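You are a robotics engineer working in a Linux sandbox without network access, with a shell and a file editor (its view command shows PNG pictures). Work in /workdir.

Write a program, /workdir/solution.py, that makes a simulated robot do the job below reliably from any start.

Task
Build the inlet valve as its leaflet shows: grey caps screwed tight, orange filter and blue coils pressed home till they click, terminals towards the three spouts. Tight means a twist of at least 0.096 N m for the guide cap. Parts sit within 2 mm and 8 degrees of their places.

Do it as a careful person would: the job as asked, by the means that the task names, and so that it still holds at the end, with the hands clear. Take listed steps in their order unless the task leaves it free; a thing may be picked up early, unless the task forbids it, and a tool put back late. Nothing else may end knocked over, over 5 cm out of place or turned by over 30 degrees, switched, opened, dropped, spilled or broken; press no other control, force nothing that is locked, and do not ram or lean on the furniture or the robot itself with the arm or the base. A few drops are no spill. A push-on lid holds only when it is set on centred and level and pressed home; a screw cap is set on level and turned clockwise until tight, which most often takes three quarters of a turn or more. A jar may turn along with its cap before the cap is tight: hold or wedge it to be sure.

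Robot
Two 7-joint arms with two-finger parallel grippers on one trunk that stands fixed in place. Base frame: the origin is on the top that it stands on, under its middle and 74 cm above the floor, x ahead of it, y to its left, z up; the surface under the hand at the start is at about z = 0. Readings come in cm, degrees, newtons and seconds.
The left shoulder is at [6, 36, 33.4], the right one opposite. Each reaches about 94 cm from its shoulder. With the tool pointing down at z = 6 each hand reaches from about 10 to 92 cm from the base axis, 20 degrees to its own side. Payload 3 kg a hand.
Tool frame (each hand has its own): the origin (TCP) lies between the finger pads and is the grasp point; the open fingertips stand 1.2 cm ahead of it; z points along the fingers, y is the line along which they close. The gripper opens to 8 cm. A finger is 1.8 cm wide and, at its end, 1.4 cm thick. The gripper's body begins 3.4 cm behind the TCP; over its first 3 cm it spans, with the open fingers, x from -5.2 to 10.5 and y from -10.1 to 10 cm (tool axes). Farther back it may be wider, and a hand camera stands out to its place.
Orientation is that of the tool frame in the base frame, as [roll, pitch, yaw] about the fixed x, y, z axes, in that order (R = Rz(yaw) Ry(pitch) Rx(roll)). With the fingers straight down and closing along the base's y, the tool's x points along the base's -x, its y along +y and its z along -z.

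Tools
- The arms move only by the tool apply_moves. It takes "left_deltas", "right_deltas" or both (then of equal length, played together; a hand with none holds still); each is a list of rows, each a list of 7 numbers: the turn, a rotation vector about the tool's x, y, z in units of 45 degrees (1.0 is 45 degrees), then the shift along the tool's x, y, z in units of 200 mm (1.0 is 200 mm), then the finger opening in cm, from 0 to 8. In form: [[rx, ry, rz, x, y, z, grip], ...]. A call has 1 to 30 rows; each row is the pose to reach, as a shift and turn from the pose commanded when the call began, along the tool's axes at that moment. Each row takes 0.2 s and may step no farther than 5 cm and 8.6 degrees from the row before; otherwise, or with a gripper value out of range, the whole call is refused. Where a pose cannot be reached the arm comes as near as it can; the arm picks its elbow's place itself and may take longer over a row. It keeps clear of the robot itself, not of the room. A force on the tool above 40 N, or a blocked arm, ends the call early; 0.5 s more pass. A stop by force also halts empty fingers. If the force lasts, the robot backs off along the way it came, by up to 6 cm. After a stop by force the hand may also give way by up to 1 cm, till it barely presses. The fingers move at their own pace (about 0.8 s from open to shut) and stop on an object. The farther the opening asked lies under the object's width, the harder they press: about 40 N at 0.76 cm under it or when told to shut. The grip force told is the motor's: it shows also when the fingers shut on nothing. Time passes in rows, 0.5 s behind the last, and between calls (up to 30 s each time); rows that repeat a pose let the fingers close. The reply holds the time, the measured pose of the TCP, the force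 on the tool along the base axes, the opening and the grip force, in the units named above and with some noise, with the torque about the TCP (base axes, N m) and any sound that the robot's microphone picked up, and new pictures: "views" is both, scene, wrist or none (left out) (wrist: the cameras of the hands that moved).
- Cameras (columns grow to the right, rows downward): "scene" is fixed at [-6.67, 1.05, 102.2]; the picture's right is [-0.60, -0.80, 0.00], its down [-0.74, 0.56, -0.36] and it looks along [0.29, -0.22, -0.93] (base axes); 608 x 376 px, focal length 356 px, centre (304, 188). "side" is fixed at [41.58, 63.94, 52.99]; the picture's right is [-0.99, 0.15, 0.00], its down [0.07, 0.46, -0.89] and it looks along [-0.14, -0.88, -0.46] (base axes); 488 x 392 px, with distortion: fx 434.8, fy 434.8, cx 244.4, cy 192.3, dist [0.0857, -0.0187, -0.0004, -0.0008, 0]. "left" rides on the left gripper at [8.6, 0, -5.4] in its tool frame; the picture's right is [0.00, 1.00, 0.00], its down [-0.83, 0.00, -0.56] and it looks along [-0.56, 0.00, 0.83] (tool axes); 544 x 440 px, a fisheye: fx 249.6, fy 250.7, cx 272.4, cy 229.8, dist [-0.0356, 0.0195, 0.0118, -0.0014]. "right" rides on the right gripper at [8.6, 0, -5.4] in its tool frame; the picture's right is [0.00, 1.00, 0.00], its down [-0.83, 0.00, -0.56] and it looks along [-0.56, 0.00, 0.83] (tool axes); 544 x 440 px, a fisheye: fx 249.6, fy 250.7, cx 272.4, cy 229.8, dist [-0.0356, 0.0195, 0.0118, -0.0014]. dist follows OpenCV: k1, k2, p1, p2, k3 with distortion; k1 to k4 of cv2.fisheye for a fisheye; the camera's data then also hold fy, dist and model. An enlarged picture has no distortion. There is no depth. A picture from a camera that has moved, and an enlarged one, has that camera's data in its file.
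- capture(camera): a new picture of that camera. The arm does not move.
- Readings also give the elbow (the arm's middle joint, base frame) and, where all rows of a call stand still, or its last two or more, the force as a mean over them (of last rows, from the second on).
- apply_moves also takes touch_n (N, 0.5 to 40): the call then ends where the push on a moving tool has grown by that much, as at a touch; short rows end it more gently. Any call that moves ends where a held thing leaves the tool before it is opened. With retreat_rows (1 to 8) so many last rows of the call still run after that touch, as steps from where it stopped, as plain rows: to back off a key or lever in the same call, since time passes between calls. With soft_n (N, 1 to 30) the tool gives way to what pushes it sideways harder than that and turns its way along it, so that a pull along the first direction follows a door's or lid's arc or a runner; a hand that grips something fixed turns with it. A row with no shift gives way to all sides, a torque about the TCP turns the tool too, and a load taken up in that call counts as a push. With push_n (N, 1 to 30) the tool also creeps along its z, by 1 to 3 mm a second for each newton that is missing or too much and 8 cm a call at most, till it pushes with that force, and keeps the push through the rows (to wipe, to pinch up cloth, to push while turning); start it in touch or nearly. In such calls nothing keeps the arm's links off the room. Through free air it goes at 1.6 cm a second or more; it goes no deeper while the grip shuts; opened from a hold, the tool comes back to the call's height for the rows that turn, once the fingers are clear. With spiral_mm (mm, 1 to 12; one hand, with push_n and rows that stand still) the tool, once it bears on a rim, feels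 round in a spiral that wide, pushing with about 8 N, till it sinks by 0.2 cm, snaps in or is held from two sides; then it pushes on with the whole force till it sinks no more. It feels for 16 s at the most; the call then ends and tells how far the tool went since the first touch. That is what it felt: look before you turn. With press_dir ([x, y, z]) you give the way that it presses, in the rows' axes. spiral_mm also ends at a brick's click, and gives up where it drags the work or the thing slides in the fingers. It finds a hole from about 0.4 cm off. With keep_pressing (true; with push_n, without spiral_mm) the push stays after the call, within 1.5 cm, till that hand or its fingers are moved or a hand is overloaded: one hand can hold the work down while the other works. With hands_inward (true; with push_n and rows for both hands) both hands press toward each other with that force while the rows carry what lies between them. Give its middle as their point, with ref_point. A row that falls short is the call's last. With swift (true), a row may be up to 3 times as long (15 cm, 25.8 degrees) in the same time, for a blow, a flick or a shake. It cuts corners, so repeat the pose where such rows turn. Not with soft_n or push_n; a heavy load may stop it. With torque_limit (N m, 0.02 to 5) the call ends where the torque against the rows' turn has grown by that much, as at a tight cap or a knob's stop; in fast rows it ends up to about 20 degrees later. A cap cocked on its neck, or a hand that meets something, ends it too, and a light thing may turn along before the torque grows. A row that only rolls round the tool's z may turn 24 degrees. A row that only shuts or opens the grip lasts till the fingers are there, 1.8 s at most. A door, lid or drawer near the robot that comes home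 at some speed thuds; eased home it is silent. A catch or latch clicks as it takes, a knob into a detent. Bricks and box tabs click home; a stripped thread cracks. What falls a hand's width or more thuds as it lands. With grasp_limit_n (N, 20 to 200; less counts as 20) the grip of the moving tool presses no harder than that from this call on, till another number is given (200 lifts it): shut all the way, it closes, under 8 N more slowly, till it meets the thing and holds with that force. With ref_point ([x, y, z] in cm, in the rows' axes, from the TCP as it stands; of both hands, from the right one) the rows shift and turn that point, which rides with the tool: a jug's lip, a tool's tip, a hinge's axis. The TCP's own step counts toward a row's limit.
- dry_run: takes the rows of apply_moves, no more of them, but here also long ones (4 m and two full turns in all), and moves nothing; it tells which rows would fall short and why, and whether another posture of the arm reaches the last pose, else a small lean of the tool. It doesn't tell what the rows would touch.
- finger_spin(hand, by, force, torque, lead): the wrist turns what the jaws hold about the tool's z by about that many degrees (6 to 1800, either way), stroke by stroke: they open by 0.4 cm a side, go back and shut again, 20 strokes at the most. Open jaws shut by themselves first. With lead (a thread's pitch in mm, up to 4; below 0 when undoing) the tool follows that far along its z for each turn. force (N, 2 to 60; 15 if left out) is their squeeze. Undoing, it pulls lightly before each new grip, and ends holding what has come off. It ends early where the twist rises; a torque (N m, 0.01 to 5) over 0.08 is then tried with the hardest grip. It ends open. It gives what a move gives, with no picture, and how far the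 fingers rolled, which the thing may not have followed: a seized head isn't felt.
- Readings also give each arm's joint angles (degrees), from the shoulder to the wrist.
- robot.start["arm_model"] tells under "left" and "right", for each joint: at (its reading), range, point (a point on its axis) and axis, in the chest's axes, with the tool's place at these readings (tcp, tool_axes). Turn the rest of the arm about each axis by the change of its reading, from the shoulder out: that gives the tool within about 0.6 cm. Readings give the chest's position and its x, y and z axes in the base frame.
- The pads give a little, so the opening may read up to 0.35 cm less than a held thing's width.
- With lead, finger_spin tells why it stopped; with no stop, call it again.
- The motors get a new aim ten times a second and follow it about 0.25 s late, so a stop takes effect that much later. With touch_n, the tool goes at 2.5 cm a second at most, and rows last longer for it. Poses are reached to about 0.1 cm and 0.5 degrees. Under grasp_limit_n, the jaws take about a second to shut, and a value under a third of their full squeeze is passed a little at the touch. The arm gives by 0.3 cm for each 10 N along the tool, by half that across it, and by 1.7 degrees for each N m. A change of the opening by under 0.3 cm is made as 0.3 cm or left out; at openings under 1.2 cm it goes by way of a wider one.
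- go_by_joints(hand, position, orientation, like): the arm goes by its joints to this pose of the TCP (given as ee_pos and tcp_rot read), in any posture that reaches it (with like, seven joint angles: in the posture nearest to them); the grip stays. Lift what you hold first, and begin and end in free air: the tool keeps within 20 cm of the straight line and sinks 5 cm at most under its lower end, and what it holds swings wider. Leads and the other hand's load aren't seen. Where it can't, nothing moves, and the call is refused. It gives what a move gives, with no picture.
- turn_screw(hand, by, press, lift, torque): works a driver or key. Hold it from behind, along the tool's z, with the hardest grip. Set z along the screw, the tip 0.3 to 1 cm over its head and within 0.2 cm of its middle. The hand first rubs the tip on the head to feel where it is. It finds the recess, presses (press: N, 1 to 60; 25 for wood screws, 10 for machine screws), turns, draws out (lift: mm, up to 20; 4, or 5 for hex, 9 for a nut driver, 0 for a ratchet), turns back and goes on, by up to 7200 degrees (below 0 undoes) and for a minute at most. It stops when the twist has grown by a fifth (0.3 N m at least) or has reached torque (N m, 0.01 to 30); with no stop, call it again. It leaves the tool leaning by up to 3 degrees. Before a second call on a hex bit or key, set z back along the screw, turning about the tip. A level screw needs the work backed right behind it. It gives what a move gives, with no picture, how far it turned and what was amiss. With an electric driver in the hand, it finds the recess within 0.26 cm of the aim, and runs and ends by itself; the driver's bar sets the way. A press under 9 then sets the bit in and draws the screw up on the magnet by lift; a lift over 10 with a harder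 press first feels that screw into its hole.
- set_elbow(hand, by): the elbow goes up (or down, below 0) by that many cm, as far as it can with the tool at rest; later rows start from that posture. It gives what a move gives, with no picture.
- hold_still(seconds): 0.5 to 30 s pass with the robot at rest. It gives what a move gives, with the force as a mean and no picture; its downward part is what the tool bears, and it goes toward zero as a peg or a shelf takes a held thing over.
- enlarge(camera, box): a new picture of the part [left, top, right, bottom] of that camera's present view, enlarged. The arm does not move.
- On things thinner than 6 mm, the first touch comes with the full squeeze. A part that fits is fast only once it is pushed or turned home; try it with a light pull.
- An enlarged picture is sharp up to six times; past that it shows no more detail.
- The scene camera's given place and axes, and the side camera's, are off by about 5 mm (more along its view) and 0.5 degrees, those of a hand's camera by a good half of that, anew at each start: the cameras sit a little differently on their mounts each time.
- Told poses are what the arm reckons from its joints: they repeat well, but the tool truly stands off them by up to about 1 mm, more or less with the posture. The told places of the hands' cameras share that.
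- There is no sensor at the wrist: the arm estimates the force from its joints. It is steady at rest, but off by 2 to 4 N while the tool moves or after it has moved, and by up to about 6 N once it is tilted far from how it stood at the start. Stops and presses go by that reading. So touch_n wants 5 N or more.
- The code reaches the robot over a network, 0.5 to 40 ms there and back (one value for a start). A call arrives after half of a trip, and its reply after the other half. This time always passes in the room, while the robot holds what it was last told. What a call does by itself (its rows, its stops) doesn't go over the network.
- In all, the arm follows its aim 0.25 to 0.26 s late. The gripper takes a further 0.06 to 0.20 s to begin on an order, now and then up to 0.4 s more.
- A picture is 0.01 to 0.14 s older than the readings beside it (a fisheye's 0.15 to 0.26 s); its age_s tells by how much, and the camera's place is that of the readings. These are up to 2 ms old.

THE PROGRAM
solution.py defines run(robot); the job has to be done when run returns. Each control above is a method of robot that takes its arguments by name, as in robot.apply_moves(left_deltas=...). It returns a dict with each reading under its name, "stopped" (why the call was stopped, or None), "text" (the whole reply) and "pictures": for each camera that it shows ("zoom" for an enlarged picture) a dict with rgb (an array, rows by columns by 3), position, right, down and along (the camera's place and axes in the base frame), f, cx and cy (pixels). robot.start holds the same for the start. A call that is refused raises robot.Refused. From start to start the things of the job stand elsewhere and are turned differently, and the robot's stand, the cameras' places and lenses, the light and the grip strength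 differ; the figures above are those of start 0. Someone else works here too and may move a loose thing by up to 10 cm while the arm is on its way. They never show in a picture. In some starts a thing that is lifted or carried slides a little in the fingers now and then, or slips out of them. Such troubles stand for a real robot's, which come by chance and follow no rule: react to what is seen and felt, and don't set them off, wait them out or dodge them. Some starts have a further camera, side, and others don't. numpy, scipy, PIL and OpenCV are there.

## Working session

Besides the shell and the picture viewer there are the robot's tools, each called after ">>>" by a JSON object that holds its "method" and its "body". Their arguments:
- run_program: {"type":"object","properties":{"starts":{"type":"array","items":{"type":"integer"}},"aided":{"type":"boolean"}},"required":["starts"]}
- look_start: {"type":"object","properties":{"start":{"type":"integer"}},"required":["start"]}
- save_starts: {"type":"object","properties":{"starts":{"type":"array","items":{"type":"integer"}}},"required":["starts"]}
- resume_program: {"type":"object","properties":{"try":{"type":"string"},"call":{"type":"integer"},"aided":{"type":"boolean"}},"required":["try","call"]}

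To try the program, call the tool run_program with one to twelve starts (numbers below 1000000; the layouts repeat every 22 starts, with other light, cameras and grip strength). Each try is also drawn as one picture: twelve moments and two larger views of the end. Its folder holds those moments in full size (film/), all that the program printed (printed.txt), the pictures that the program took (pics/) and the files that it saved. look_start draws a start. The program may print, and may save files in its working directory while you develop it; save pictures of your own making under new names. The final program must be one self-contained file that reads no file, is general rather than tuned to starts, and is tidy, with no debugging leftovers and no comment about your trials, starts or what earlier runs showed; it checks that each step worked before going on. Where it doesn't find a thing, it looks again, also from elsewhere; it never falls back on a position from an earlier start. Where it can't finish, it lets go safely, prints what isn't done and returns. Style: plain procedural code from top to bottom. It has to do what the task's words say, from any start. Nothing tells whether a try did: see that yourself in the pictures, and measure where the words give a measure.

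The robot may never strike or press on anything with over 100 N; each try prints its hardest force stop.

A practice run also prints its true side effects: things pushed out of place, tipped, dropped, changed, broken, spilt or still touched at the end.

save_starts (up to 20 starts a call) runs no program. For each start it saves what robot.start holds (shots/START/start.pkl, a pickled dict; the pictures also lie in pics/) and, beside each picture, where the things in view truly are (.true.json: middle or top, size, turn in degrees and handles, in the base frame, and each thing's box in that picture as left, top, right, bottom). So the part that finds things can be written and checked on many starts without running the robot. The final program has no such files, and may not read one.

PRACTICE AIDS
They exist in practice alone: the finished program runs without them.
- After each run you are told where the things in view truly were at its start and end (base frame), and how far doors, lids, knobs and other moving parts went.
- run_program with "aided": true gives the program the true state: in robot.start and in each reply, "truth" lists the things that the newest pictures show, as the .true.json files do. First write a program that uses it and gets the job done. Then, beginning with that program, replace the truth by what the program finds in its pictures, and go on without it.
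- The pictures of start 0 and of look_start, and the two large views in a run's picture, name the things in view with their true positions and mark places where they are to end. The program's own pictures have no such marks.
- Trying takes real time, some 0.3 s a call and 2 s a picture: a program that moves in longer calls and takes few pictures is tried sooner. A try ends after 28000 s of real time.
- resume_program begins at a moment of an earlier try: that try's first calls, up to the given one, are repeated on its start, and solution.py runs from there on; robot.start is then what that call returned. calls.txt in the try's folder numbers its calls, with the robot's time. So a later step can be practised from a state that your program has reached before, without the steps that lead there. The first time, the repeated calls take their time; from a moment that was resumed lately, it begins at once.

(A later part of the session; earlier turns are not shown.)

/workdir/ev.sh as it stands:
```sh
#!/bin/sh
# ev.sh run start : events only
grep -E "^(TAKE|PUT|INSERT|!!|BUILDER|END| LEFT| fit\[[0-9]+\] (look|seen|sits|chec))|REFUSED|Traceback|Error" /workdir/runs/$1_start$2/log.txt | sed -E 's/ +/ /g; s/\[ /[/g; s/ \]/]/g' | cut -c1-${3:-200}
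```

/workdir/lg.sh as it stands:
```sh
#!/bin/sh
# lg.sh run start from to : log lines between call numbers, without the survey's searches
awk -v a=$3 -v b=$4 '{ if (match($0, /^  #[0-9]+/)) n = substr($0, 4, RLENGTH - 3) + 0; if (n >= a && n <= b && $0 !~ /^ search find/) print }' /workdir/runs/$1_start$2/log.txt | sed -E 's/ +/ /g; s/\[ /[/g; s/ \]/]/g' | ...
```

>>> {"method": "run_program", "body": {"starts": [0,1,2,3,4,6,8,9], "aided": true}}

```text
start 0: the program ran to its end; ended at 1545 s after 739 calls; force stops 0; side effects: none; picture: runs/027_start0/film.png
truly, at the start (base frame, cm): valve diaphragm middle [20.8, 10.5, 0.7], turned 129.0 degrees; valve plunger middle [20.3, 4.0, 1.9], turned 90.0 degrees; valve diaphragm middle [14.2, -17.5, 0.7], turned -150.0 degrees; valve plunger middle [24.5, 4.0, 1.9], turned 90.0 degrees; valve diaphragm middle [21.3, -3.0, 0.7], turned -49.0 degrees; valve plunger middle [28.7, 4.0, 1.9], turned 90.0 degrees; guide cap middle [36.0, -17.1, 1.3], turned 77.0 degrees; valve coil middle [38.2, -33.8, 1.4], turned -114.0 degrees; guide cap middle [29.8, -36.8, 1.3], turned -108.0 degrees; valve coil middle [12.3, -25.2, 1.4], turned -136.0 degrees; guide cap middle [36.9, -27.1, 1.3], turned 175.0 degrees; valve coil middle [27.6, -47.3, 1.4], turned -175.0 degrees; inlet filter middle [31.6, 13.0, 1.4], turned -97.0 degrees; valve leaflet middle [56.2, -19.1, 13.3], turned -85.0 degrees; blue plug middle [27.4, 16.8, 3.1], turned 90.0 degrees; brown plug middle [23.6, 16.8, 3.1], turned 90.0 degrees
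truly, at the end (base frame, cm): valve diaphragm middle [26.0, -23.7, 3.8], turned 103.0 degrees; valve plunger middle [26.0, -23.7, 5.2], turned 74.0 degrees; valve diaphragm middle [26.0, -13.3, 3.8], turned -150.0 degrees; valve plunger middle [26.1, -18.5, 5.2], turned 90.0 degrees; valve diaphragm middle [26.0, -18.5, 3.8], turned -22.0 degrees; valve plunger middle [26.0, -13.3, 5.2], turned 101.0 degrees; guide cap middle [26.0, -23.7, 5.3], turned 19.0 degrees; valve coil middle [40.9, -30.1, 1.4], turned -90.0 degrees; guide cap middle [26.0, -13.3, 5.3], turned -21.0 degrees; valve coil middle [12.3, -25.2, 1.4], turned -136.0 degrees; guide cap middle [26.0, -18.5, 5.3], turned 46.0 degrees; valve coil middle [27.6, -47.3, 1.4], turned -175.0 degrees; inlet filter middle [31.6, -18.5, 4.5], turned 90.0 degrees
a cap is no longer where it was
the left hand does not get to where it should
the left hand does not get to where it should
the left hand does not get to where it should
the left hand does not get to where it should
the left hand does not get to where it should
the left arm finds no way to the posture planned
the left hand does not get to where it should
the left hand does not get to where it should
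the left hand does not get to where it should
the left hand does not get to where it should
Not fitted: coil, coil, coil

start 1: the program did not end by itself; ended at 111 s after 70 calls; force stops 0; side effects: none; picture: runs/027_start1/film.png
truly, at the start (base frame, cm): valve diaphragm middle [44.0, -41.8, 0.7], turned -115.0 degrees; valve plunger middle [25.3, -21.0, 1.9], turned 90.0 degrees; valve diaphragm middle [16.9, -17.3, 0.7], turned -147.0 degrees; valve plunger middle [29.5, -21.0, 1.9], turned 90.0 degrees; valve diaphragm middle [13.8, -55.1, 0.7], turned 12.0 degrees; valve plunger middle [33.7, -21.0, 1.9], turned 90.0 degrees; guide cap middle [24.4, -61.2, 1.3], turned 20.0 degrees; valve coil middle [19.2, -36.8, 1.4], turned 160.0 degrees; guide cap middle [49.7, -70.1, 1.3], turned -14.0 degrees; valve coil middle [18.2, -69.5, 1.4], turned 121.0 degrees; guide cap middle [44.5, -50.2, 1.3], turned -79.0 degrees; valve coil middle [37.0, -69.1, 1.4], turned 157.0 degrees; inlet filter middle [46.2, -16.5, 1.4], turned 130.0 degrees; valve leaflet middle [62.1, -34.7, 13.3], turned -93.0 degrees; blue plug middle [32.4, -8.2, 3.1], turned 90.0 degrees; brown plug middle [28.6, -8.2, 3.1], turned 90.0 degrees
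truly, at the end (base frame, cm): valve diaphragm middle [44.0, -41.8, 0.7], turned -115.0 degrees; valve plunger middle [25.3, -21.0, 1.9], turned 90.0 degrees; valve diaphragm middle [16.9, -17.3, 0.7], turned -147.0 degrees; valve plunger middle [29.5, -21.0, 1.9], turned 90.0 degrees; valve diaphragm middle [13.8, -55.1, 0.7], turned 12.0 degrees; valve plunger middle [33.7, -21.0, 1.9], turned 90.0 degrees; guide cap middle [24.4, -61.2, 1.3], turned 20.0 degrees; valve coil middle [19.2, -36.8, 1.4], turned 160.0 degrees; guide cap middle [49.7, -70.1, 1.3], turned -14.0 degrees; valve coil middle [18.2, -69.5, 1.4], turned 121.0 degrees; guide cap middle [44.5, -50.2, 1.3], turned -79.0 degrees; valve coil middle [37.0, -69.1, 1.4], turned 157.0 degrees; inlet filter middle [46.2, -16.5, 1.4], turned 130.0 degrees; valve leaflet middle [62.1, -34.7, 13.3], turned -93.0 degrees; brown plug middle [28.6, -8.2, 3.1], turned 90.0 degrees; green plug middle [24.8, -8.2, 3.1], turned 90.0 degrees

start 2: the program ran to its end; ended at 892 s after 438 calls; force stops 0; side effects: none; picture: runs/027_start2/film.png
truly, at the start (base frame, cm): valve diaphragm middle [42.5, -7.0, 0.7], turned -13.0 degrees; valve plunger middle [25.3, -1.0, 1.9], turned 90.0 degrees; valve diaphragm middle [46.6, 3.0, 0.7], turned 71.0 degrees; valve plunger middle [29.5, -1.0, 1.9], turned 90.0 degrees; valve diaphragm middle [20.2, -10.2, 0.7], turned 145.0 degrees; valve plunger middle [33.7, -1.0, 1.9], turned 90.0 degrees; guide cap middle [36.8, -47.5, 1.3], turned -3.0 degrees; valve coil middle [21.9, -35.0, 1.4], turned -127.0 degrees; guide cap middle [12.4, -49.4, 1.3], turned -149.0 degrees; valve coil middle [32.7, -41.0, 1.4], turned 22.0 degrees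; guide cap middle [15.7, -18.4, 1.3], turned 118.0 degrees; valve coil middle [45.3, -32.9, 1.4], turned 91.0 degrees; inlet filter middle [46.3, -16.4, 1.4], turned 97.0 degrees; valve leaflet middle [61.4, -25.5, 13.3], turned -92.0 degrees; blue plug middle [32.4, 11.8, 3.1], turned 90.0 degrees; brown plug middle [28.6, 11.8, 3.1], turned 90.0 degrees
truly, at the end (base frame, cm): valve diaphragm middle [31.0, -18.2, 3.8], turned -90.0 degrees; valve plunger middle [31.0, -23.5, 5.2], turned 170.0 degrees; valve diaphragm middle [31.0, -28.7, 3.8], turned 71.0 degrees; valve plunger middle [31.0, -18.2, 5.2], turned 90.0 degrees; valve diaphragm middle [31.0, -23.5, 3.8], turned 91.0 degrees; valve plunger middle [31.0, -28.7, 5.2], turned 165.0 degrees; guide cap middle [31.0, -18.3, 5.3], turned 26.0 degrees; valve coil middle [15.1, -2.1, 1.4], turned -123.0 degrees; guide cap middle [12.4, -49.4, 1.3], turned -149.0 degrees; valve coil middle [32.7, -41.0, 1.4], turned 22.0 degrees; guide cap middle [31.0, -23.5, 5.3], turned 7.0 degrees; valve coil middle [45.3, -32.9, 1.4], turned 91.0 degrees; inlet filter middle [36.6, -23.5, 4.5], turned 91.0 degrees
the left hand does not get to where it should
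there is no way to take a cap
there is no way to take a cap
there is no way to take a cap
there is no way to take a cap
there is no way to take a cap
there is no way to take a cap
there is no way to take a cap
there is no way to take a cap
there is no way to take a cap
there is no way to take a cap
Not fitted: cap, coil, coil, coil

start 3: the program ran to its end; ended at 366 s after 175 calls; force stops 1, the hardest at 40 N; side effects: none; picture: runs/027_start3/film.png
truly, at the start (base frame, cm): valve diaphragm middle [15.9, -17.7, 0.7], turned -50.0 degrees; valve plunger middle [25.3, -11.0, 1.9], turned 90.0 degrees; valve diaphragm middle [41.3, -10.4, 0.7], turned -78.0 degrees; valve plunger middle [29.5, -11.0, 1.9], turned 90.0 degrees; valve diaphragm middle [18.7, -32.9, 0.7], turned -56.0 degrees; valve plunger middle [33.7, -11.0, 1.9], turned 90.0 degrees; guide cap middle [47.4, -61.8, 1.3], turned 16.0 degrees; valve coil middle [44.5, -38.7, 1.4], turned 76.0 degrees; guide cap middle [43.4, -27.9, 1.3], turned 124.0 degrees; valve coil middle [25.6, -57.2, 1.4], turned -63.0 degrees; guide cap middle [17.5, -42.9, 1.3], turned -83.0 degrees; valve coil middle [44.0, -52.3, 1.4], turned -7.0 degrees; inlet filter middle [41.3, -16.5, 1.4], turned 71.0 degrees; valve leaflet middle [61.1, -32.5, 13.3], turned -95.0 degrees; blue plug middle [32.4, 1.8, 3.1], turned 90.0 degrees; brown plug middle [28.6, 1.8, 3.1], turned 90.0 degrees
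truly, at the end (base frame, cm): valve diaphragm middle [31.0, -28.3, 3.8], turned -139.0 degrees; valve plunger middle [25.3, -11.0, 1.9], turned 90.0 degrees; valve diaphragm middle [31.0, -33.5, 3.8], turned -173.0 degrees; valve plunger middle [29.5, -11.0, 1.9], turned 90.0 degrees; valve diaphragm middle [18.7, -32.9, 0.7], turned -56.0 degrees; valve plunger middle [33.7, -11.0, 1.9], turned 90.0 degrees; guide cap middle [47.4, -61.8, 1.3], turned 16.0 degrees; valve coil middle [44.5, -38.7, 1.4], turned 76.0 degrees; guide cap middle [43.4, -27.9, 1.3], turned 124.0 degrees; valve coil middle [25.6, -57.2, 1.4], turned -63.0 degrees; guide cap middle [17.5, -42.9, 1.3], turned -83.0 degrees; valve coil middle [44.0, -52.3, 1.4], turned -7.0 degrees; inlet filter middle [36.6, -33.5, 4.5], turned -91.0 degrees
there is no way to take a diaphragm
there is no way to take a diaphragm
there is no way to take a diaphragm
there is no way to take a diaphragm
there is no way to take a diaphragm
there is no way to take a diaphragm
there is no way to take a diaphragm
there is no way to take a diaphragm
there is no way to take a diaphragm
there is no way to take a diaphragm
there is no way to take a diaphragm
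Not fitted: diaphragm, plunger, plunger, plunger, cap, cap, cap, coil, coil, coil

start 4: the program ran to its end; ended at 1643 s after 752 calls; force stops 0; side effects: none; picture: runs/027_start4/film.png
truly, at the start (base frame, cm): valve diaphragm middle [33.5, -40.9, 0.7], turned -89.0 degrees; valve plunger middle [25.3, -1.0, 1.9], turned 90.0 degrees; valve diaphragm middle [15.8, -11.5, 0.7], turned -115.0 degrees; valve plunger middle [29.5, -1.0, 1.9], turned 90.0 degrees; valve diaphragm middle [48.9, 2.0, 0.7], turned -12.0 degrees; valve plunger middle [33.7, -1.0, 1.9], turned 90.0 degrees; guide cap middle [21.4, -28.8, 1.3], turned -32.0 degrees; valve coil middle [39.3, -50.7, 1.4], turned 80.0 degrees; guide cap middle [22.4, -51.7, 1.3], turned 78.0 degrees; valve coil middle [43.4, -25.5, 1.4], turned 21.0 degrees; guide cap middle [41.1, -13.7, 1.3], turned 148.0 degrees; valve coil middle [22.6, -38.9, 1.4], turned -25.0 degrees; inlet filter middle [44.2, 6.1, 1.4], turned -8.0 degrees; valve leaflet middle [60.8, -23.4, 13.3], turned -95.0 degrees; blue plug middle [32.4, 11.8, 3.1], turned 90.0 degrees; brown plug middle [28.6, 11.8, 3.1], turned 90.0 degrees
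truly, at the end (base frame, cm): valve diaphragm middle [31.0, -28.6, 3.8], turned 90.0 degrees; valve plunger middle [31.0, -18.3, 5.2], turned 86.0 degrees; valve diaphragm middle [31.0, -23.5, 3.8], turned -119.0 degrees; valve plunger middle [31.0, -23.5, 5.2], turned 92.0 degrees; valve diaphragm middle [31.0, -18.3, 3.8], turned 0.0 degrees; valve plunger middle [31.0, -28.6, 5.2], turned 90.0 degrees; guide cap middle [31.0, -28.7, 5.3], turned -51.0 degrees; valve coil middle [39.3, -50.7, 1.4], turned 80.0 degrees; guide cap middle [31.0, -23.5, 5.3], turned 70.0 degrees; valve coil middle [43.0, -6.0, 1.4], turned 119.0 degrees; guide cap middle [31.0, -18.3, 5.3], turned 30.0 degrees; valve coil middle [22.6, -38.9, 1.4], turned -25.0 degrees; inlet filter middle [36.6, -23.5, 4.5], turned -90.0 degrees
the fingers did not close on the diaphragm
a diaphragm is no longer where it was
the left hand does not get to where it should
the left hand does not get to where it should
the left hand does not get to where it should
the left hand does not get to where it should
the left hand does not get to where it should
the left hand does not get to where it should
the left arm finds no way to the posture planned
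the left hand does not get to where it should
the left hand does not get to where it should
Not fitted: coil, coil, coil

start 6: the program ran to its end; ended at 1319 s after 639 calls; force stops 8, the hardest at 96 N; side effects: guide is still touched; picture: runs/027_start6/film.png
truly, at the start (base frame, cm): valve diaphragm middle [22.5, -39.1, 0.7], turned 104.0 degrees; valve plunger middle [25.3, -16.0, 1.9], turned 90.0 degrees; valve diaphragm middle [41.6, -49.4, 0.7], turned -18.0 degrees; valve plunger middle [29.5, -16.0, 1.9], turned 90.0 degrees; valve diaphragm middle [12.7, -19.0, 0.7], turned -123.0 degrees; valve plunger middle [33.7, -16.0, 1.9], turned 90.0 degrees; guide cap middle [41.7, -55.1, 1.3], turned 5.0 degrees; valve coil middle [30.3, -53.5, 1.4], turned -101.0 degrees; guide cap middle [43.6, -30.9, 1.3], turned -154.0 degrees; valve coil middle [7.2, -62.7, 1.4], turned 115.0 degrees; guide cap middle [47.1, -41.9, 1.3], turned -158.0 degrees; valve coil middle [27.4, -67.1, 1.4], turned -177.0 degrees; inlet filter middle [41.1, -16.6, 1.4], turned -51.0 degrees; valve leaflet middle [62.5, -40.8, 13.3], turned -89.0 degrees; blue plug middle [32.4, -3.2, 3.1], turned 90.0 degrees; brown plug middle [28.6, -3.2, 3.1], turned 90.0 degrees
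truly, at the end (base frame, cm): valve diaphragm middle [31.0, -38.5, 3.8], turned 135.0 degrees; valve plunger middle [31.0, -43.7, 5.2], turned 149.0 degrees; valve diaphragm middle [31.0, -33.3, 3.8], turned -63.0 degrees; valve plunger middle [31.0, -33.2, 5.2], turned -129.0 degrees; valve diaphragm middle [31.0, -43.7, 3.8], turned -119.0 degrees; valve plunger middle [31.0, -38.5, 5.2], turned 12.0 degrees; guide cap middle [31.0, -38.5, 5.3], turned 3.0 degrees; valve coil middle [30.3, -53.5, 1.4], turned -101.0 degrees; guide cap middle [31.0, -43.7, 5.4], turned -60.0 degrees; valve coil middle [7.2, -62.7, 1.4], turned 115.0 degrees; guide cap middle [31.0, -33.3, 5.3], turned -128.0 degrees; valve coil middle [27.4, -67.1, 1.4], turned -177.0 degrees; inlet filter middle [36.6, -38.5, 4.5], turned -90.0 degrees; valve leaflet middle [62.5, -40.8, 13.3], turned -89.0 degrees; blue plug middle [32.4, -3.2, 3.1], turned 90.0 degrees; brown plug middle [28.6, -3.2, 3.1], turned 90.0 degrees
the right arm finds no way to the posture planned
the right arm finds no way to the posture planned
the right arm finds no way to the posture planned
the right arm finds no way to the posture planned
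the right arm finds no way to the posture planned
the right arm finds no way to the posture planned
the right arm finds no way to the posture planned
the right hand does not get to where it should
the right hand was stopped in row 3 (right hand): the force on the tool passed its limit a
the right arm was stopped (right hand): the force on the tool passed its limit at 41 N (th
the right arm was stopped (right hand): the force on the tool passed its limit at 45 N (th
the right arm was stopped (right hand): the force on the tool passed its limit at 45 N (th
Not fitted: cap, coil, coil, coil

start 8: the program did not end by itself; ended at 106 s after 67 calls; force stops 0; side effects: none; picture: runs/027_start8/film.png
truly, at the start (base frame, cm): valve diaphragm middle [39.8, -14.4, 0.7], turned -177.0 degrees; valve plunger middle [25.3, -21.0, 1.9], turned 90.0 degrees; valve diaphragm middle [19.4, -27.3, 0.7], turned 86.0 degrees; valve plunger middle [29.5, -21.0, 1.9], turned 90.0 degrees; valve diaphragm middle [23.2, -32.0, 0.7], turned -47.0 degrees; valve plunger middle [33.7, -21.0, 1.9], turned 90.0 degrees; guide cap middle [15.8, -56.9, 1.3], turned 56.0 degrees; valve coil middle [18.2, -44.0, 1.4], turned -90.0 degrees; guide cap middle [24.5, -52.0, 1.8], turned 34.0 degrees; valve coil middle [45.6, -42.6, 1.4], turned 138.0 degrees; guide cap middle [42.4, -35.1, 1.3], turned -27.0 degrees; valve coil middle [45.0, -52.4, 1.4], turned 171.0 degrees; inlet filter middle [40.7, -18.8, 1.4], turned -107.0 degrees; valve leaflet middle [61.4, -41.6, 13.3], turned -85.0 degrees; blue plug middle [32.4, -8.2, 3.1], turned 90.0 degrees; brown plug middle [28.6, -8.2, 3.1], turned 90.0 degrees
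truly, at the end (base frame, cm): valve diaphragm middle [39.8, -14.4, 0.7], turned -177.0 degrees; valve plunger middle [25.3, -21.0, 1.9], turned 90.0 degrees; valve diaphragm middle [19.4, -27.3, 0.7], turned 86.0 degrees; valve plunger middle [29.5, -21.0, 1.9], turned 90.0 degrees; valve diaphragm middle [23.2, -32.0, 0.7], turned -47.0 degrees; valve plunger middle [33.7, -21.0, 1.9], turned 90.0 degrees; guide cap middle [15.8, -56.9, 1.3], turned 56.0 degrees; valve coil middle [18.2, -44.0, 1.4], turned -90.0 degrees; guide cap middle [24.5, -52.0, 1.8], turned 34.0 degrees; valve coil middle [45.6, -42.6, 1.4], turned 138.0 degrees; guide cap middle [42.4, -35.1, 1.3], turned -27.0 degrees; valve coil middle [45.0, -52.4, 1.4], turned 171.0 degrees; inlet filter middle [40.7, -18.8, 1.4], turned -107.0 degrees; valve leaflet middle [61.4, -41.6, 13.3], turned -85.0 degrees; brown plug middle [28.6, -8.2, 3.1], turned 90.0 degrees; green plug middle [24.8, -8.2, 3.1], turned 90.0 degrees

start 9: the program ran to its end; ended at 614 s after 368 calls; force stops 0; side effects: none; picture: runs/027_start9/film.png
truly, at the start (base frame, cm): valve diaphragm middle [21.3, -14.7, 0.7], turned -152.0 degrees; valve plunger middle [25.3, -1.0, 1.9], turned 90.0 degrees; valve diaphragm middle [44.2, -16.4, 0.7], turned -57.0 degrees; valve plunger middle [29.5, -1.0, 1.9], turned 90.0 degrees; valve diaphragm middle [40.2, -1.4, 0.7], turned 119.0 degrees; valve plunger middle [33.7, -1.0, 1.9], turned 90.0 degrees; guide cap middle [29.9, -9.0, 1.3], turned 59.0 degrees; valve coil middle [26.9, -54.0, 1.4], turned -121.0 degrees; guide cap middle [43.0, -40.6, 1.3], turned -89.0 degrees; valve coil middle [13.9, -21.9, 1.4], turned 175.0 degrees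; guide cap middle [32.0, -42.6, 1.3], turned 34.0 degrees; valve coil middle [17.8, -35.1, 1.4], turned -95.0 degrees; inlet filter middle [18.0, -3.6, 1.4], turned -47.0 degrees; valve leaflet middle [60.7, -14.1, 13.3], turned -93.0 degrees; blue plug middle [32.4, 11.8, 3.1], turned 90.0 degrees; brown plug middle [28.6, 11.8, 3.1], turned 90.0 degrees
truly, at the end (base frame, cm): valve diaphragm middle [31.0, -23.5, 3.8], turned -49.0 degrees; valve plunger middle [30.9, -23.4, 5.2], turned 165.0 degrees; valve diaphragm middle [31.0, -18.2, 3.8], turned -45.0 degrees; valve plunger middle [31.0, -28.7, 5.2], turned 90.0 degrees; valve diaphragm middle [31.0, -28.7, 3.8], turned 125.0 degrees; valve plunger middle [31.0, -18.2, 5.2], turned -75.0 degrees; guide cap middle [29.9, -9.0, 1.3], turned 59.0 degrees; valve coil middle [26.9, -54.0, 1.4], turned -121.0 degrees; guide cap middle [43.0, -40.6, 1.3], turned -89.0 degrees; valve coil middle [13.9, -21.9, 1.4], turned 175.0 degrees; guide cap middle [32.0, -42.6, 1.3], turned 34.0 degrees; valve coil middle [17.8, -35.1, 1.4], turned -95.0 degrees; inlet filter middle [36.6, -23.5, 4.5], turned -91.0 degrees
a cap is no longer where it was
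a cap is no longer where it was
a cap is no longer where it was
a cap is no longer where it was
a cap is no longer where it was
a cap is no longer where it was
a cap is no longer where it was
a cap is no longer where it was
a cap is no longer where it was
a cap is no longer where it was
a cap is no longer where it was
Not fitted: cap, cap, cap, coil, coil, coil
```

```bash
cd /workdir; for s in 1 8; do ls runs/027_start$s; cat runs/027_start$s/printed.txt | tail -5; tail -6 runs/027_start$s/log.txt | cut -c1-200;  tail -3 runs/027_start$s/calls.txt | cut -c1-200; done; grep -h "END\|BUILDER" runs/027_start*/log.txt | sed -E 's/ +/ /g; s/array//g' | cut -c1-220; nproc; free -g
```

```text
calls.txt
film
film.png
log.txt
pics
printed.txt
solution.py
 fit[6] find coil share 0.83 at [ 37.02 -69.39   1.4 ] tilt 0.0 moved [0.04 0.04 0.  ] [-0.   -0.01 -2.57] 
 fit[7] find coil share 0.82 at [ 19.13 -36.93   1.4 ] tilt 0.0 moved [0.03 0.   0.  ] [ 0.    0.   -0.08] 
 fit[8] find filter share 0.71 at [ 45.78 -16.53   1.4 ] tilt 0.0 moved [-0.02 -0.04  0.  ] [-0.   -0.01 -3.03] 
 fit[9] find cap share 0.70 at [ 44.5  -50.46   1.31] tilt 110.5 moved [-0.01 -0.01  0.  ] [0.01 0.   1.3 ] 
 fit[10] find cap share 0.74 at [ 49.77 -70.37   1.31] tilt 110.5 moved [ 0.12 -0.06  0.  ] [ 0.    0.01 -3.99] 
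 fit[11] find cap share 0.61 at [ 24.43 -61.4    1.31] tilt 110.5 moved [-0.03 -0.03 -0.  ] [ 0.   -0.01  0.29] 
68 110.0 s apply_moves
69 111.0 s hold_still
70 111.1 s enlarge
calls.txt
film
film.png
log.txt
pics
printed.txt
solution.py
 fit[6] find coil share 0.79 at [ 45.5  -42.45   1.4 ] tilt 0.0 moved [ 0.06 -0.01  0.  ] [ 0.01 -0.01 -2.18] 
 fit[7] find coil share 0.85 at [ 44.94 -52.25   1.4 ] tilt 0.0 moved [ 0.08  0.01 -0.  ] [ 0.01 -0.01  1.08] 
 fit[8] find filter share 0.89 at [ 40.34 -18.8    1.4 ] tilt 0.0 moved [-0.02 -0.    0.  ] [-0.   -0.01  1.83] 
 fit[9] find cap share 0.64 at [ 15.71 -56.71   1.31] tilt 110.5 moved [ 0.07  0.   -0.  ] [ 0.01 -0.01 -2.  ] 
 fit[10] find cap share 0.65 at [ 24.1  -52.17   1.31] tilt 110.5 moved [ 0.03 -0.02 -0.  ] [-0.    0.01  0.11] 
 fit[11] find cap share 0.66 at [ 42.35 -35.01   1.31] tilt 110.5 moved [-0.02  0.06 -0.  ] [-0.01 -0.01  0.01] 
65 105.0 s apply_moves
66 106.0 s hold_still
67 106.0 s enlarge
BUILDER ['left', 'right'] {'left': (([0.35, 0.24, 0.38]), ([-0.18, 0.11, 0.34])), 'right': (([ 0.02, 0.07, -0.27]), ([-0.33, -0.05, 0.16]))} -54.0 68.0 15 real 586
END 1545s real 2992
BUILDER ['left', 'right'] {'left': (([-0.23, 0.13, 0.25]), ([ 0.32, -0.03, 0.23])), 'right': (([-0.01, 0.39, -0.71]), ([ 0.16, 0.27, -0.15]))} -59.0 73.0 15 real 291
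END 892s real 1866
BUILDER ['left', 'right'] {'left': (([0.09, 0.1 , 0.12]), ([ 0.28, 0.04, -0.1 ])), 'right': (([ 0.08, -0.04, -0.29]), ([ 0.11, 0.14, -0.08]))} -69.0 73.0 15 real 621
END 366s real 1064
BUILDER ['left', 'right'] {'left': (([ 0.12, -0.08, 0.59]), ([-0.11, -0.2 , -0.02])), 'right': (([-0.38, 0.11, 0.08]), ([-0.04, 0.1 , 0.24]))} -59.0 73.0 15 real 603
END 1643s real 3101
BUILDER ['right', 'left'] {'left': (([-0.23, -0.08, -0.18]), ([-0.08, 0.13, -0.22])), 'right': (([-0.2 , -0.12, 0.08]), ([-0.12, 0.35, 0.15]))} -74.0 73.0 15 real 630
END 1319s real 2664
BUILDER ['left', 'right'] {'left': (([-0.22, -0. , 0.41]), ([ 0.06, -0.51, 0.16])), 'right': (([-0.14, -0.11, -0.28]), ([-0.09, 0.05, 0.15]))} -59.0 73.0 15 real 280
END 614s real 1437
2
               total        used        free      shared  buff/cache   available
Mem:               3           0           3           0           0           3
Swap:              0           0           0
```

```bash
cd /workdir; dmesg 2>/dev/null | tail -5; ./ev.sh 027 0 130 | grep -v "^ fit.*\(look_at_held\|seen_sh\)" | sed -E 's/ real [0-9]+//' | tail -75
```

```text
 LEFT cap [-0.08 -0.07 0.41] True
 fit[66] sits_right cap share 0.61 at [26.12 -18.51 5.3] tilt 1.7 moved [0.01 0. 0.11] [-1.43 0.84 0.04] TRUE [26.0, -18.5, 5.3] t
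TAKE cap left at [29.91 -36.97 1.31] hold 0 skew 0 lean -0 fits False cost 11.3 open 2.8 way 2 h14 #350
 fit[67] look_at cap share 0.50 at [29.93 -36.64 1.26] tilt 111.1 moved [0.04 0.09 -0.05] [0.56 -0.34 0.8] TRUE [29.8, -36.8, 1.3]
PUT cap at [39. -4. 0.] lean -65 tilt 46 cost 13.3 goal z 3.81 #364
TAKE cap left at [38.48 -3.74 2.33] hold 0 skew 0 lean -0 fits True cost 1.4 open 2.8 way 2 h14 #375
 fit[70] look_at cap share 0.20 at [37.84 -2.92 1.27] tilt 112.3 moved [0.11 -0.11 -0.04] [0.06 1.8 -2.88] TRUE [36.6, -2.7, 2.4] 
!! a cap is no longer where it was
TAKE cap left at [36.54 -2.75 2.32] hold 0 skew 0 lean -0 fits True cost 0.8 open 2.8 way 2 h14 #386
 fit[72] look_at cap share 0.65 at [36.66 -2.73 2.32] tilt 0.0 moved [-0.02 -0.04 -0.] [-0.02 -0.01 0.11] TRUE [36.6, -2.7, 2.4] t
INSERT ('cap', 0.0, 5.2) #398
 LEFT cap [0.06 -0.06 0.4] True
 fit[76] sits_right cap share 0.60 at [26.14 -13.31 5.31] tilt 1.3 moved [0.02 -0. 0.12] [0.26 1.21 -0.02] TRUE [26.0, -13.3, 5.3]
TAKE cap left at [36.12 -17.15 1.31] hold 2 skew 0 lean -0 fits False cost 14.2 open 3.7 way 2 h14 #412
 fit[77] look_at cap share 0.51 at [36.1 -17.12 1.25] tilt 109.0 moved [-0.02 0.03 -0.07] [1.49 -0.22 0.43] TRUE [36.0, -17.1, 1.3
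PUT cap at [37. 0. 0.] lean 0 tilt 90 cost 17.6 goal z 4.19 #425
TAKE cap left at [36.01 -0.6 1.31] hold 0 skew 0 lean 10 fits False cost 6.4 open 2.8 way 2 h14 #435
 fit[80] look_at cap share 0.63 at [36.78 -0.4 1.43] tilt 111.5 moved [0.03 0.01 0.12] [-0.32 0.93 2.02] TRUE [36.6, -0.4, 1.3] ti
PUT cap at [39. 8. 0.] lean -60 tilt 41 cost 9.9 goal z 3.95 #449
TAKE cap left at [38.56 7.66 2.33] hold 0 skew 0 lean -0 fits True cost 1.6 open 2.8 way 2 h14 #460
 fit[83] look_at cap share 0.63 at [37.65 7.12 2.32] tilt 0.0 moved [0.04 0.07 -0.] [0.02 -0. -0.05] TRUE [37.6, 7.1, 2.4] tilt 0 
INSERT ('cap', 0.0, -5.2) #473
 LEFT cap [-0.07 -0.1 0.36] True
 fit[87] sits_right cap share 0.67 at [26.1 -23.69 5.36] tilt 1.4 moved [0.01 -0.01 0.16] [-1.38 0.05 0.02] TRUE [26.0, -23.7, 5.3
TAKE coil left at [38.37 -33.84 1.4] hold 0 skew 0 lean -0 fits True cost 1.6 open 4.8 way 2 h14 #490
 fit[88] look_at coil share 0.85 at [38.33 -33.8 1.4] tilt 0.0 moved [0.04 -0.01 0.] [0. -0.04 -3.97] TRUE [38.2, -33.8, 1.4] tilt
INSERT ('coil', 0.0, 0.0) #504
 LEFT coil [0.05 -0. 0.03] True
!! the left hand does not get to where it should
INSERT ('coil', 0.0, 0.0) #517
 LEFT coil [0.03 -0.01 0.03] True
!! the left hand does not get to where it should
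INSERT ('coil', 0.0, 0.0) #530
PUT coil at [41. -30. 0.] lean -0 tilt 0 cost 4.1 goal z 2.43 #530
TAKE coil left at [41.38 -30.09 1.4] hold 0 skew 0 lean -0 fits True cost 0.5 open 4.8 way 2 h14 #541
 fit[95] look_at coil share 0.87 at [41.02 -29.97 1.4] tilt 0.0 moved [0.05 0.02 0.] [0. -0.03 0.11] TRUE [40.9, -29.9, 1.4] tilt 
INSERT ('coil', 0.0, 0.0) #554
 LEFT coil [0.01 0.03 0.04] True
!! the left hand does not get to where it should
INSERT ('coil', 0.0, 0.0) #568
 LEFT coil [-0. -0.02 0.07] True
!! the left hand does not get to where it should
INSERT ('coil', 0.0, 0.0) #581
PUT coil at [41. -30. 0.] lean -0 tilt 1 cost 4.1 goal z 2.82 #581
TAKE coil left at [41.49 -30. 1.4] hold 0 skew 0 lean -0 fits True cost 0.6 open 4.8 way 2 h14 #592
 fit[102] look_at coil share 0.88 at [41.09 -29.98 1.4] tilt 0.0 moved [0.01 0.02 0.] [0. -0.03 0.27] TRUE [40.9, -30.0, 1.4] tilt
INSERT ('coil', 0.0, 0.0) #605
 #607 REFUSED go_by_joints was refused: it found no way there; nothing moved [-59. -12. 112. 113. 36. 73. 55.]
 LEFT coil [0.05 0.01 -0.07] True
!! the left hand does not get to where it should
INSERT ('coil', 0.0, 0.0) #622
!! the left arm finds no way to the posture planned
INSERT ('coil', 0.0, 0.0) #623
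 LEFT coil [-0.04 0.02 0.08] True
!! the left hand does not get to where it should
INSERT ('coil', 0.0, 0.0) #638
PUT coil at [41. -30. 0.] lean 0 tilt 0 cost 3.9 goal z 2.85 #638
TAKE coil left at [41.4 -30.05 1.4] hold 0 skew 0 lean -0 fits True cost 0.5 open 4.8 way 2 h14 #648
 fit[109] look_at coil share 0.87 at [41.05 -30.06 1.4] tilt 0.0 moved [0.06 -0.01 0.] [0. -0.03 -0.08] TRUE [40.9, -30.0, 1.4] ti
INSERT ('coil', 0.0, 0.0) #661
 LEFT coil [0.02 -0.04 0.13] True
!! the left hand does not get to where it should
INSERT ('coil', 0.0, 0.0) #675
 LEFT coil [0.02 -0.01 0.13] True
!! the left hand does not get to where it should
INSERT ('coil', 0.0, 0.0) #688
PUT coil at [41. -30. 0.] lean 0 tilt 0 cost 4.0 goal z 2.69 #688
TAKE coil left at [41.34 -29.96 1.4] hold 0 skew 0 lean -0 fits True cost 0.6 open 4.8 way 2 h14 #698
 fit[116] look_at coil share 0.88 at [41. -29.96 1.4] tilt 0.0 moved [0.06 -0.01 0.] [0.01 -0.03 0.34] TRUE [40.9, -29.9, 1.4] til
INSERT ('coil', 0.0, 0.0) #711
 LEFT coil [0.03 -0.01 0.02] True
!! the left hand does not get to where it should
PUT coil at [41. -30. 0.] lean 0 tilt 0 cost 4.1 goal z 2.47 #726
!! Not fitted: coil, coil, coil
END 1545s
```

```bash
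cd /workdir; ./lg.sh 027 0 504 517 260; ./lg.sh 027 0 403 410 330 | grep -v fit; ./lg.sh 027 0 364 376 200
```

```text
 #505 1102s go l dq 1 [33.16 -18.53 14.03] q[84 27 -22 114 15 42 54] F[1.4, 0.2, 0.1] op 3.14 39.5
 fit[90] seen_shift cap share 0.83 at [26.09 -18.53 5.22] tilt 0.1 moved [-0.04 -0.01 -0.01] [0. 0. -0.] TRUE [26.0, -18.5, 5.3] tilt 0 yaw 46.0
 #508 1105s ap l n3 [26.22 -18.45 14.] q[90 23 -20 120 13 39 61] F[3.2, -0.3, 2.4] op 3.14 39.4
 #509 1106s ap l n3 {'touch_n': 8} [26.07 -18.61 11.23] q[89 26 -19 120 14 36 60] F[1.8, -0.5, 0.1] op 3.14 39.4
 fit[91] look_at_held coil share 0.87 at [25.37 -18.6 10.2] tilt 0.2 moved [-0.04 0.02 0.01] [-0.24 -0.11 -0.21] TRUE [25.2, -18.6, 10.2] tilt 0 yaw -90.0
 goal [26.13 -18.53 7.12]
 #512 1110s ap l n1 {'touch_n': 8} [26.12 -18.51 10.49] q[88 27 -18 120 15 35 60] F[0.6, -0.1, 0.4] op 3.14 39.7
 #513 1117s ap l n29 {'touch_n': 6} [26.16 -18.57 7.28] q[87 31 -16 119 16 32 58] F[1.9, -1.7, 2.7] op 3.14 39.5 stopped in row 29 (left hand): TOUCH
 #514 1119s ap l n8 {'push_n': 30} [26.18 -18.53 7.15] q[86 31 -16 119 16 32 58] F[-2.9, 10.4, 28.2] op 3.14 40.0 heard: snap
 LEFT coil [0.05 -0. 0.03] True
 #515 1120s ap l n4 [26.18 -18.53 7.15] q[86 31 -16 120 16 32 58] F[0.6, 0.8, 6.9] op 3.14 39.1
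!! the left hand does not get to where it should
 #517 1124s ap l n5 [26.11 -18.48 11.78] q[88 25 -18 120 13 37 60] F[1.2, -1.0, -2.6] op 3.14 40.0 heard: pop
STEP #517
INSERT ('coil', 0.0, 0.0) #517
 #403 767s ap l n4 {'touch_n': 8} [25.95 -13.3 10.54] q[7 38 60 128 -56 43 91] F[3.1, -0.6, 0.4] op 1.11 40.0
 goal [25.97 -13.26 6.61]
 #406 770s ap l n1 {'touch_n': 8} [25.9 -13.23 9.87] q[8 38 58 128 -56 42 92] F[1.6, -0.5, 1.7] op 1.11 39.7
 #407 776s ap l n29 {'touch_n': 6} [26.03 -13.32 7.01] q[12 41 54 127 -60 40 93] F[3.5, -2.7, 0.2] op 1.11 40.1 stopped in row 25 (left hand): TOUCH
 LEFT cap [0.06 -0.06 0.4] True
 #408 814s fi l {'by': 720, 'force': 20, 'torque': 0.15, 'lead': 2} [26. -13.32 6.71] q[14 40 51 127 -57 39 -78] F[0.2, 2.0, -0.8] op 1.89 0.1 fingers rolled: 526.0 strokes: 5 stopped: the twist at the wrist rose to the torque asked for
 #409 815s ap l n3 [25.94 -13.28 8.69] q[12 37 54 128 -54 40 -80] F[2.0, -0.1, -1.2] op 1.89 0.0
 #410 817s ap l n2 [25.96 -13.35 14.] q[5 32 62 129 -46 44 -85] F[2.6, 1.1, -1.8] op 1.89 0.1
STEP #412
 #365 708s go l dq 2 [58.52 1.58 49.45] q[46 -8 -10 121 -83 27 -82] F[-1.8, -3.3, -0.8] op 1.05 39.8
 #366 711s go l dq 5 [39.24 -4.15 14.03] q[61 12 -5 144 -146 44 -13] F[1.5, -0.3, 1.8] op 1.06 40.0
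 #367 715s ap l n9 {'touch_n': 8} [39.31 -4.11 5.77] q[63 26 -6 141 -149 53 -5] F[0.2, 0.4, 2.7] op 1.05 40.3
 fit[69] look_at_held cap share 0.56 at [39.25 -4.11 4.91] tilt 41.5 moved [0.1 -0.03 0.16] [0.02 4.45 -0.05] TRUE [39.0, -4.0, 5.1] tilt 45 yaw 145.0
 #370 721s ap l n16 {'touch_n': 6} [39.24 -4.17 3.68] q[63 30 -5 139 -150 55 -4] F[-0.6, 2.3, 1.4] op 1.05 39.6 stopped in row 16 (left hand): TOUCH
 #371 723s ap l n1 [39.24 -4.17 3.68] q[63 30 -5 139 -150 55 -4] F[-0.4, 2.3, 1.2] op 1.75 0.1
 #372 724s ap l n1 [39.24 -4.17 3.68] q[63 30 -5 139 -150 55 -4] F[-0.5, 2.3, 1.2] op 4.55 0.1
 #373 725s ap l n2 [37.68 -3.18 4.5] q[63 28 -4 143 -148 56 -4] F[2.8, -0.5, 0.5] op 4.55 0.0
 #374 726s ap l n2 [37.64 -3.15 6.46] q[63 24 -5 144 -148 54 -5] F[1.2, 0.5, -0.6] op 4.55 0.1
 #375 728s ap l n3 [37.69 -3.19 14.14] q[62 10 -5 148 -145 46 -13] F[1.0, 1.1, -0.3] op 4.55 0.1
STEP #375
TAKE cap left at [38.48 -3.74 2.33] hold 0 skew 0 lean -0 fits True cost 1.4 open 2.8 way 2 h14 #375 real 1627
 #376 729s ap l n1 [37.7 -3.2 14.1] q[62 10 -5 148 -145 46 -13] F[1.1, 1.1, 0.3] op 2.74 0.1
```

```bash
cd /workdir; ./ev.sh 027 9 170 | grep -v "^ fit.*\(look_at_held\|seen_sh\)" | sed -E 's/ real [0-9]+//' | grep -A9 -m1 "TAKE cap"; grep -m4 "search look_at cap" runs/027_start9/log.txt; grep -m6 "find cap" runs/027_start9/log.txt | cut -c1-100;  ./ev.sh 027 6 150 | grep -v "^ fit.*\(look_at_held\|seen_sh\)" | sed -E 's/ real [0-9]+//' | grep -A100 -m1 "TAKE cap"
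```

```text
TAKE cap left at [29.74 -8.95 1.31] hold 0 skew 0 lean 10 fits False cost 6.5 open 2.8 way 2 h14 #261
 fit[53] look_at cap share 0.60 at [29.82 -8.99 1.42] tilt 112.1 moved [-0.01 -0.05 0.11] [-1.5 -0.51 -1.95] TRUE [29.9, -9.0, 1.3] tilt 111 yaw 59.0
!! a cap is no longer where it was
TAKE cap left at [29.76 -8.91 1.31] hold 0 skew 0 lean 10 fits False cost 6.5 open 2.8 way 2 h14 #271
 fit[55] look_at cap share 0.60 at [29.84 -9.02 1.37] tilt 111.9 moved [-0.03 -0.01 0.05] [-1.35 -0.46 -2.31] TRUE [29.9, -9.0, 1.3] tilt 111 yaw 59.0
!! a cap is no longer where it was
TAKE cap left at [29.73 -8.93 1.31] hold 0 skew 0 lean 10 fits False cost 6.6 open 2.8 way 2 h14 #281
 fit[57] look_at cap share 0.61 at [29.82 -9. 1.41] tilt 112.0 moved [-0.02 0.03 0.09] [-1.45 -0.51 -2.12] TRUE [29.9, -9.0, 1.3] tilt 111 yaw 59.0
!! a cap is no longer where it was
TAKE cap left at [29.77 -8.94 1.31] hold 0 skew 0 lean 10 fits False cost 6.6 open 2.8 way 2 h14 #291
 search look_at cap 0.57 [29.83 -8.94  1.31] off 0.10 tilt 110
 search look_at cap 0.57 [29.87 -9.    1.31] off 0.14 tilt 110
 search look_at cap 0.57 [29.84 -9.03  1.31] off 0.14 tilt 110
 search look_at cap 0.59 [29.79 -9.04  1.31] off 0.11 tilt 110
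 fit[9] find cap share 0.59 at [ 42.88 -40.61   1.31] tilt 110.5 moved [-0.05 -0.   -0.  ] [-0.01  0
 fit[10] find cap share 0.64 at [29.74 -8.95  1.31] tilt 110.5 moved [-0.    0.05 -0.  ] [ 0.01  0. 
 fit[11] find cap share 0.62 at [ 31.87 -42.52   1.31] tilt 110.5 moved [-0.02  0.03 -0.  ] [ 0.01 -
 fit[54] find cap share 0.58 at [29.76 -8.91  1.31] tilt 110.5 moved [ 0.01 -0.01 -0.  ] [ 0.01  0. 
 fit[56] find cap share 0.62 at [29.73 -8.93  1.31] tilt 110.5 moved [ 0.09 -0.04 -0.  ] [ 0.    0. 
 fit[58] find cap share 0.62 at [29.77 -8.94  1.31] tilt 110.5 moved [ 0.02 -0.04 -0.  ] [ 0.    0. 
TAKE cap right at [41.81 -55.1 1.31] hold 0 skew 0 lean 10 fits False cost 7.2 open 2.8 way 2 h14 #432
 fit[59] look_at cap share 0.63 at [41.78 -55.17 1.38] tilt 112.6 moved [-0.03 -0.07 0.07] [-1.21 1.79 1.67] TRUE [41.7, -55.1, 1.3] tilt 111 yaw 5.0
PUT cap at [45. -20. 0.] lean -60 tilt 43 cost 11.5 goal z 3.87 #445
 #446 REFUSED go_by_joints was refused: it found no way there; nothing moved [-52. 63. 84. 159. -126. 108. -42.]
 #447 REFUSED go_by_joints was refused: it found no way there; nothing moved [-81. 17. 89. 154. -46. 73. 25.]
 #449 REFUSED go_by_joints was refused: it found no way there; nothing moved [-81. 17. 89. 154. -46. 73. 25.]
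TAKE cap right at [44.57 -19.71 2.33] hold 0 skew 0 lean -0 fits True cost 3.9 open 2.8 way 2 h14 #461
 fit[62] look_at cap share 0.58 at [43.96 -19.33 2.32] tilt 0.0 moved [0.09 -0. -0.] [0.02 -0.03 0.09] TRUE [43.9, -19.3, 2.4] tilt 0 yaw 164.0
INSERT ('cap', 0.0, 0.0) #474
 #475 REFUSED go_by_joints was refused: it found no way there; nothing moved [-108. -11. 109. 153. -154. -26. 68.]
 #477 REFUSED go_by_joints was refused: it found no way there; nothing moved [-108. -11. 109. 153. -154. -26. 68.]
 #478 REFUSED go_by_joints was refused: it found no way there; nothing moved [-98. -1. 104. 152. -127. -10. 69.]
 LEFT cap [-0.07 0.11 0.31] True
 fit[66] sits_right cap share 0.64 at [31.09 -38.52 5.35] tilt 1.4 moved [-0.02 0. 0.13] [-1.44 0.1 -0.03] TRUE [31.0, -38.5, 5.3] tilt 0 yaw 3.0
TAKE cap right at [47.14 -41.86 1.31] hold 0 skew 0 lean 10 fits False cost 8.2 open 2.8 way 2 h14 #496
 fit[67] look_at cap share 0.61 at [47.19 -41.92 1.39] tilt 112.4 moved [0.01 0.03 0.08] [0.44 -1.84 2.15] TRUE [47.1, -41.9, 1.3] tilt 111 yaw -158.0
PUT cap at [43. -12. 0.] lean -55 tilt 44 cost 10.9 goal z 3.82 #513
TAKE cap right at [42.6 -12.67 2.33] hold 0 skew 0 lean -0 fits True cost 3.6 open 2.8 way 2 h14 #524
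 fit[70] look_at cap share 0.60 at [42.02 -14.55 2.32] tilt 0.0 moved [0.02 0.02 -0.] [0.02 0.01 -0.03] TRUE [41.9, -14.5, 2.4] tilt 0 yaw -121.0
INSERT ('cap', 0.0, 5.2) #536
 #537 REFUSED go_by_joints was refused: it found no way there; nothing moved [145. -2. -93. 141. 104. 17. -69.]
 LEFT cap [-0.05 0.12 0.35] True
 fit[74] sits_right cap share 0.61 at [31.11 -33.28 5.32] tilt 1.5 moved [0.04 0.06 0.14] [-1.56 0.15 -0.02] TRUE [31.0, -33.3, 5.3] tilt 0 yaw -128.0
TAKE cap right at [43.67 -30.84 1.31] hold 0 skew 0 lean -0 fits False cost 7.5 open 2.8 way 2 h14 #554
 fit[75] look_at cap share 0.60 at [43.69 -30.89 1.36] tilt 112.1 moved [-0.02 0.04 0.04] [1.05 -1.25 -3.4] TRUE [43.6, -30.9, 1.3] tilt 111 yaw -154.
PUT cap at [45. -22. 0.] lean -65 tilt 43 cost 11.2 goal z 3.84 #568
TAKE cap right at [44.36 -21.62 2.33] hold 0 skew 0 lean -0 fits True cost 3.5 open 2.8 way 2 h14 #580
 fit[78] look_at cap share 0.57 at [42.93 -20.94 2.32] tilt 0.0 moved [0.08 -0.01 -0.] [0. -0.02 0.01] TRUE [42.8, -20.9, 2.4] tilt 0 yaw 153.0
INSERT ('cap', 0.0, -5.2) #593
 #594 REFUSED go_by_joints was refused: it found no way there; nothing moved [-121. -14. 110. 150. -150. -28. 68.]
 #596 REFUSED go_by_joints was refused: it found no way there; nothing moved [-121. -14. 110. 150. -150. -28. 68.]
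 #597 REFUSED go_by_joints was refused: it found no way there; nothing moved [-110. -5. 106. 151. -123. -12. 67.]
 LEFT cap [-0.07 0.12 0.3] True
!! the right hand does not get to where it should
TAKE cap right at [31.11 -43.74 5.24] hold 0 skew 0 lean -0 fits True cost 6.9 open 2.8 way 2 h12 #615
 fit[82] look_at cap share 0.51 at [31.16 -43.67 5.24] tilt 0.1 moved [0.05 0.07 0.] [-0. 0.01 0.08] TRUE [31.0, -43.7, 5.4] tilt 0 yaw -58.0
 fit[83] look_at cap share 0.50 at [31.16 -43.67 5.24] tilt 0.1 moved [0. -0. 0.] [-0.01 0. -0.07] TRUE [31.0, -43.7, 5.4] tilt 0 yaw -58.0
!! the right hand was stopped in row 3 (right hand): the force on the tool passed its limit at 40 N (the readings are from after the stop); the comman
INSERT ('cap', 0.0, -5.2) #627
!! the right arm was stopped (right hand): the force on the tool passed its limit at 41 N (the readings are from after the stop); the commanded pose i
INSERT ('cap', 0.0, -5.2) #631
!! the right arm was stopped (right hand): the force on the tool passed its limit at 45 N (the readings are from after the stop); the commanded pose i
PUT cap at [45. -22. 0.] lean 0 tilt 0 cost 4.5 goal z 3.80 #635
 #636 REFUSED go_by_joints was refused: it found no way there; nothing moved [-74. 21. 88. 151. -40. 35. 48.]
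 #637 REFUSED go_by_joints was refused: it found no way there; nothing moved [-107. -1. 99. 154. -80. 4. 49.]
!! the right arm was stopped (right hand): the force on the tool passed its limit at 45 N (the readings are from after the stop); the commanded pose i
!! Not fitted: cap, coil, coil, coil
END 1319s
```

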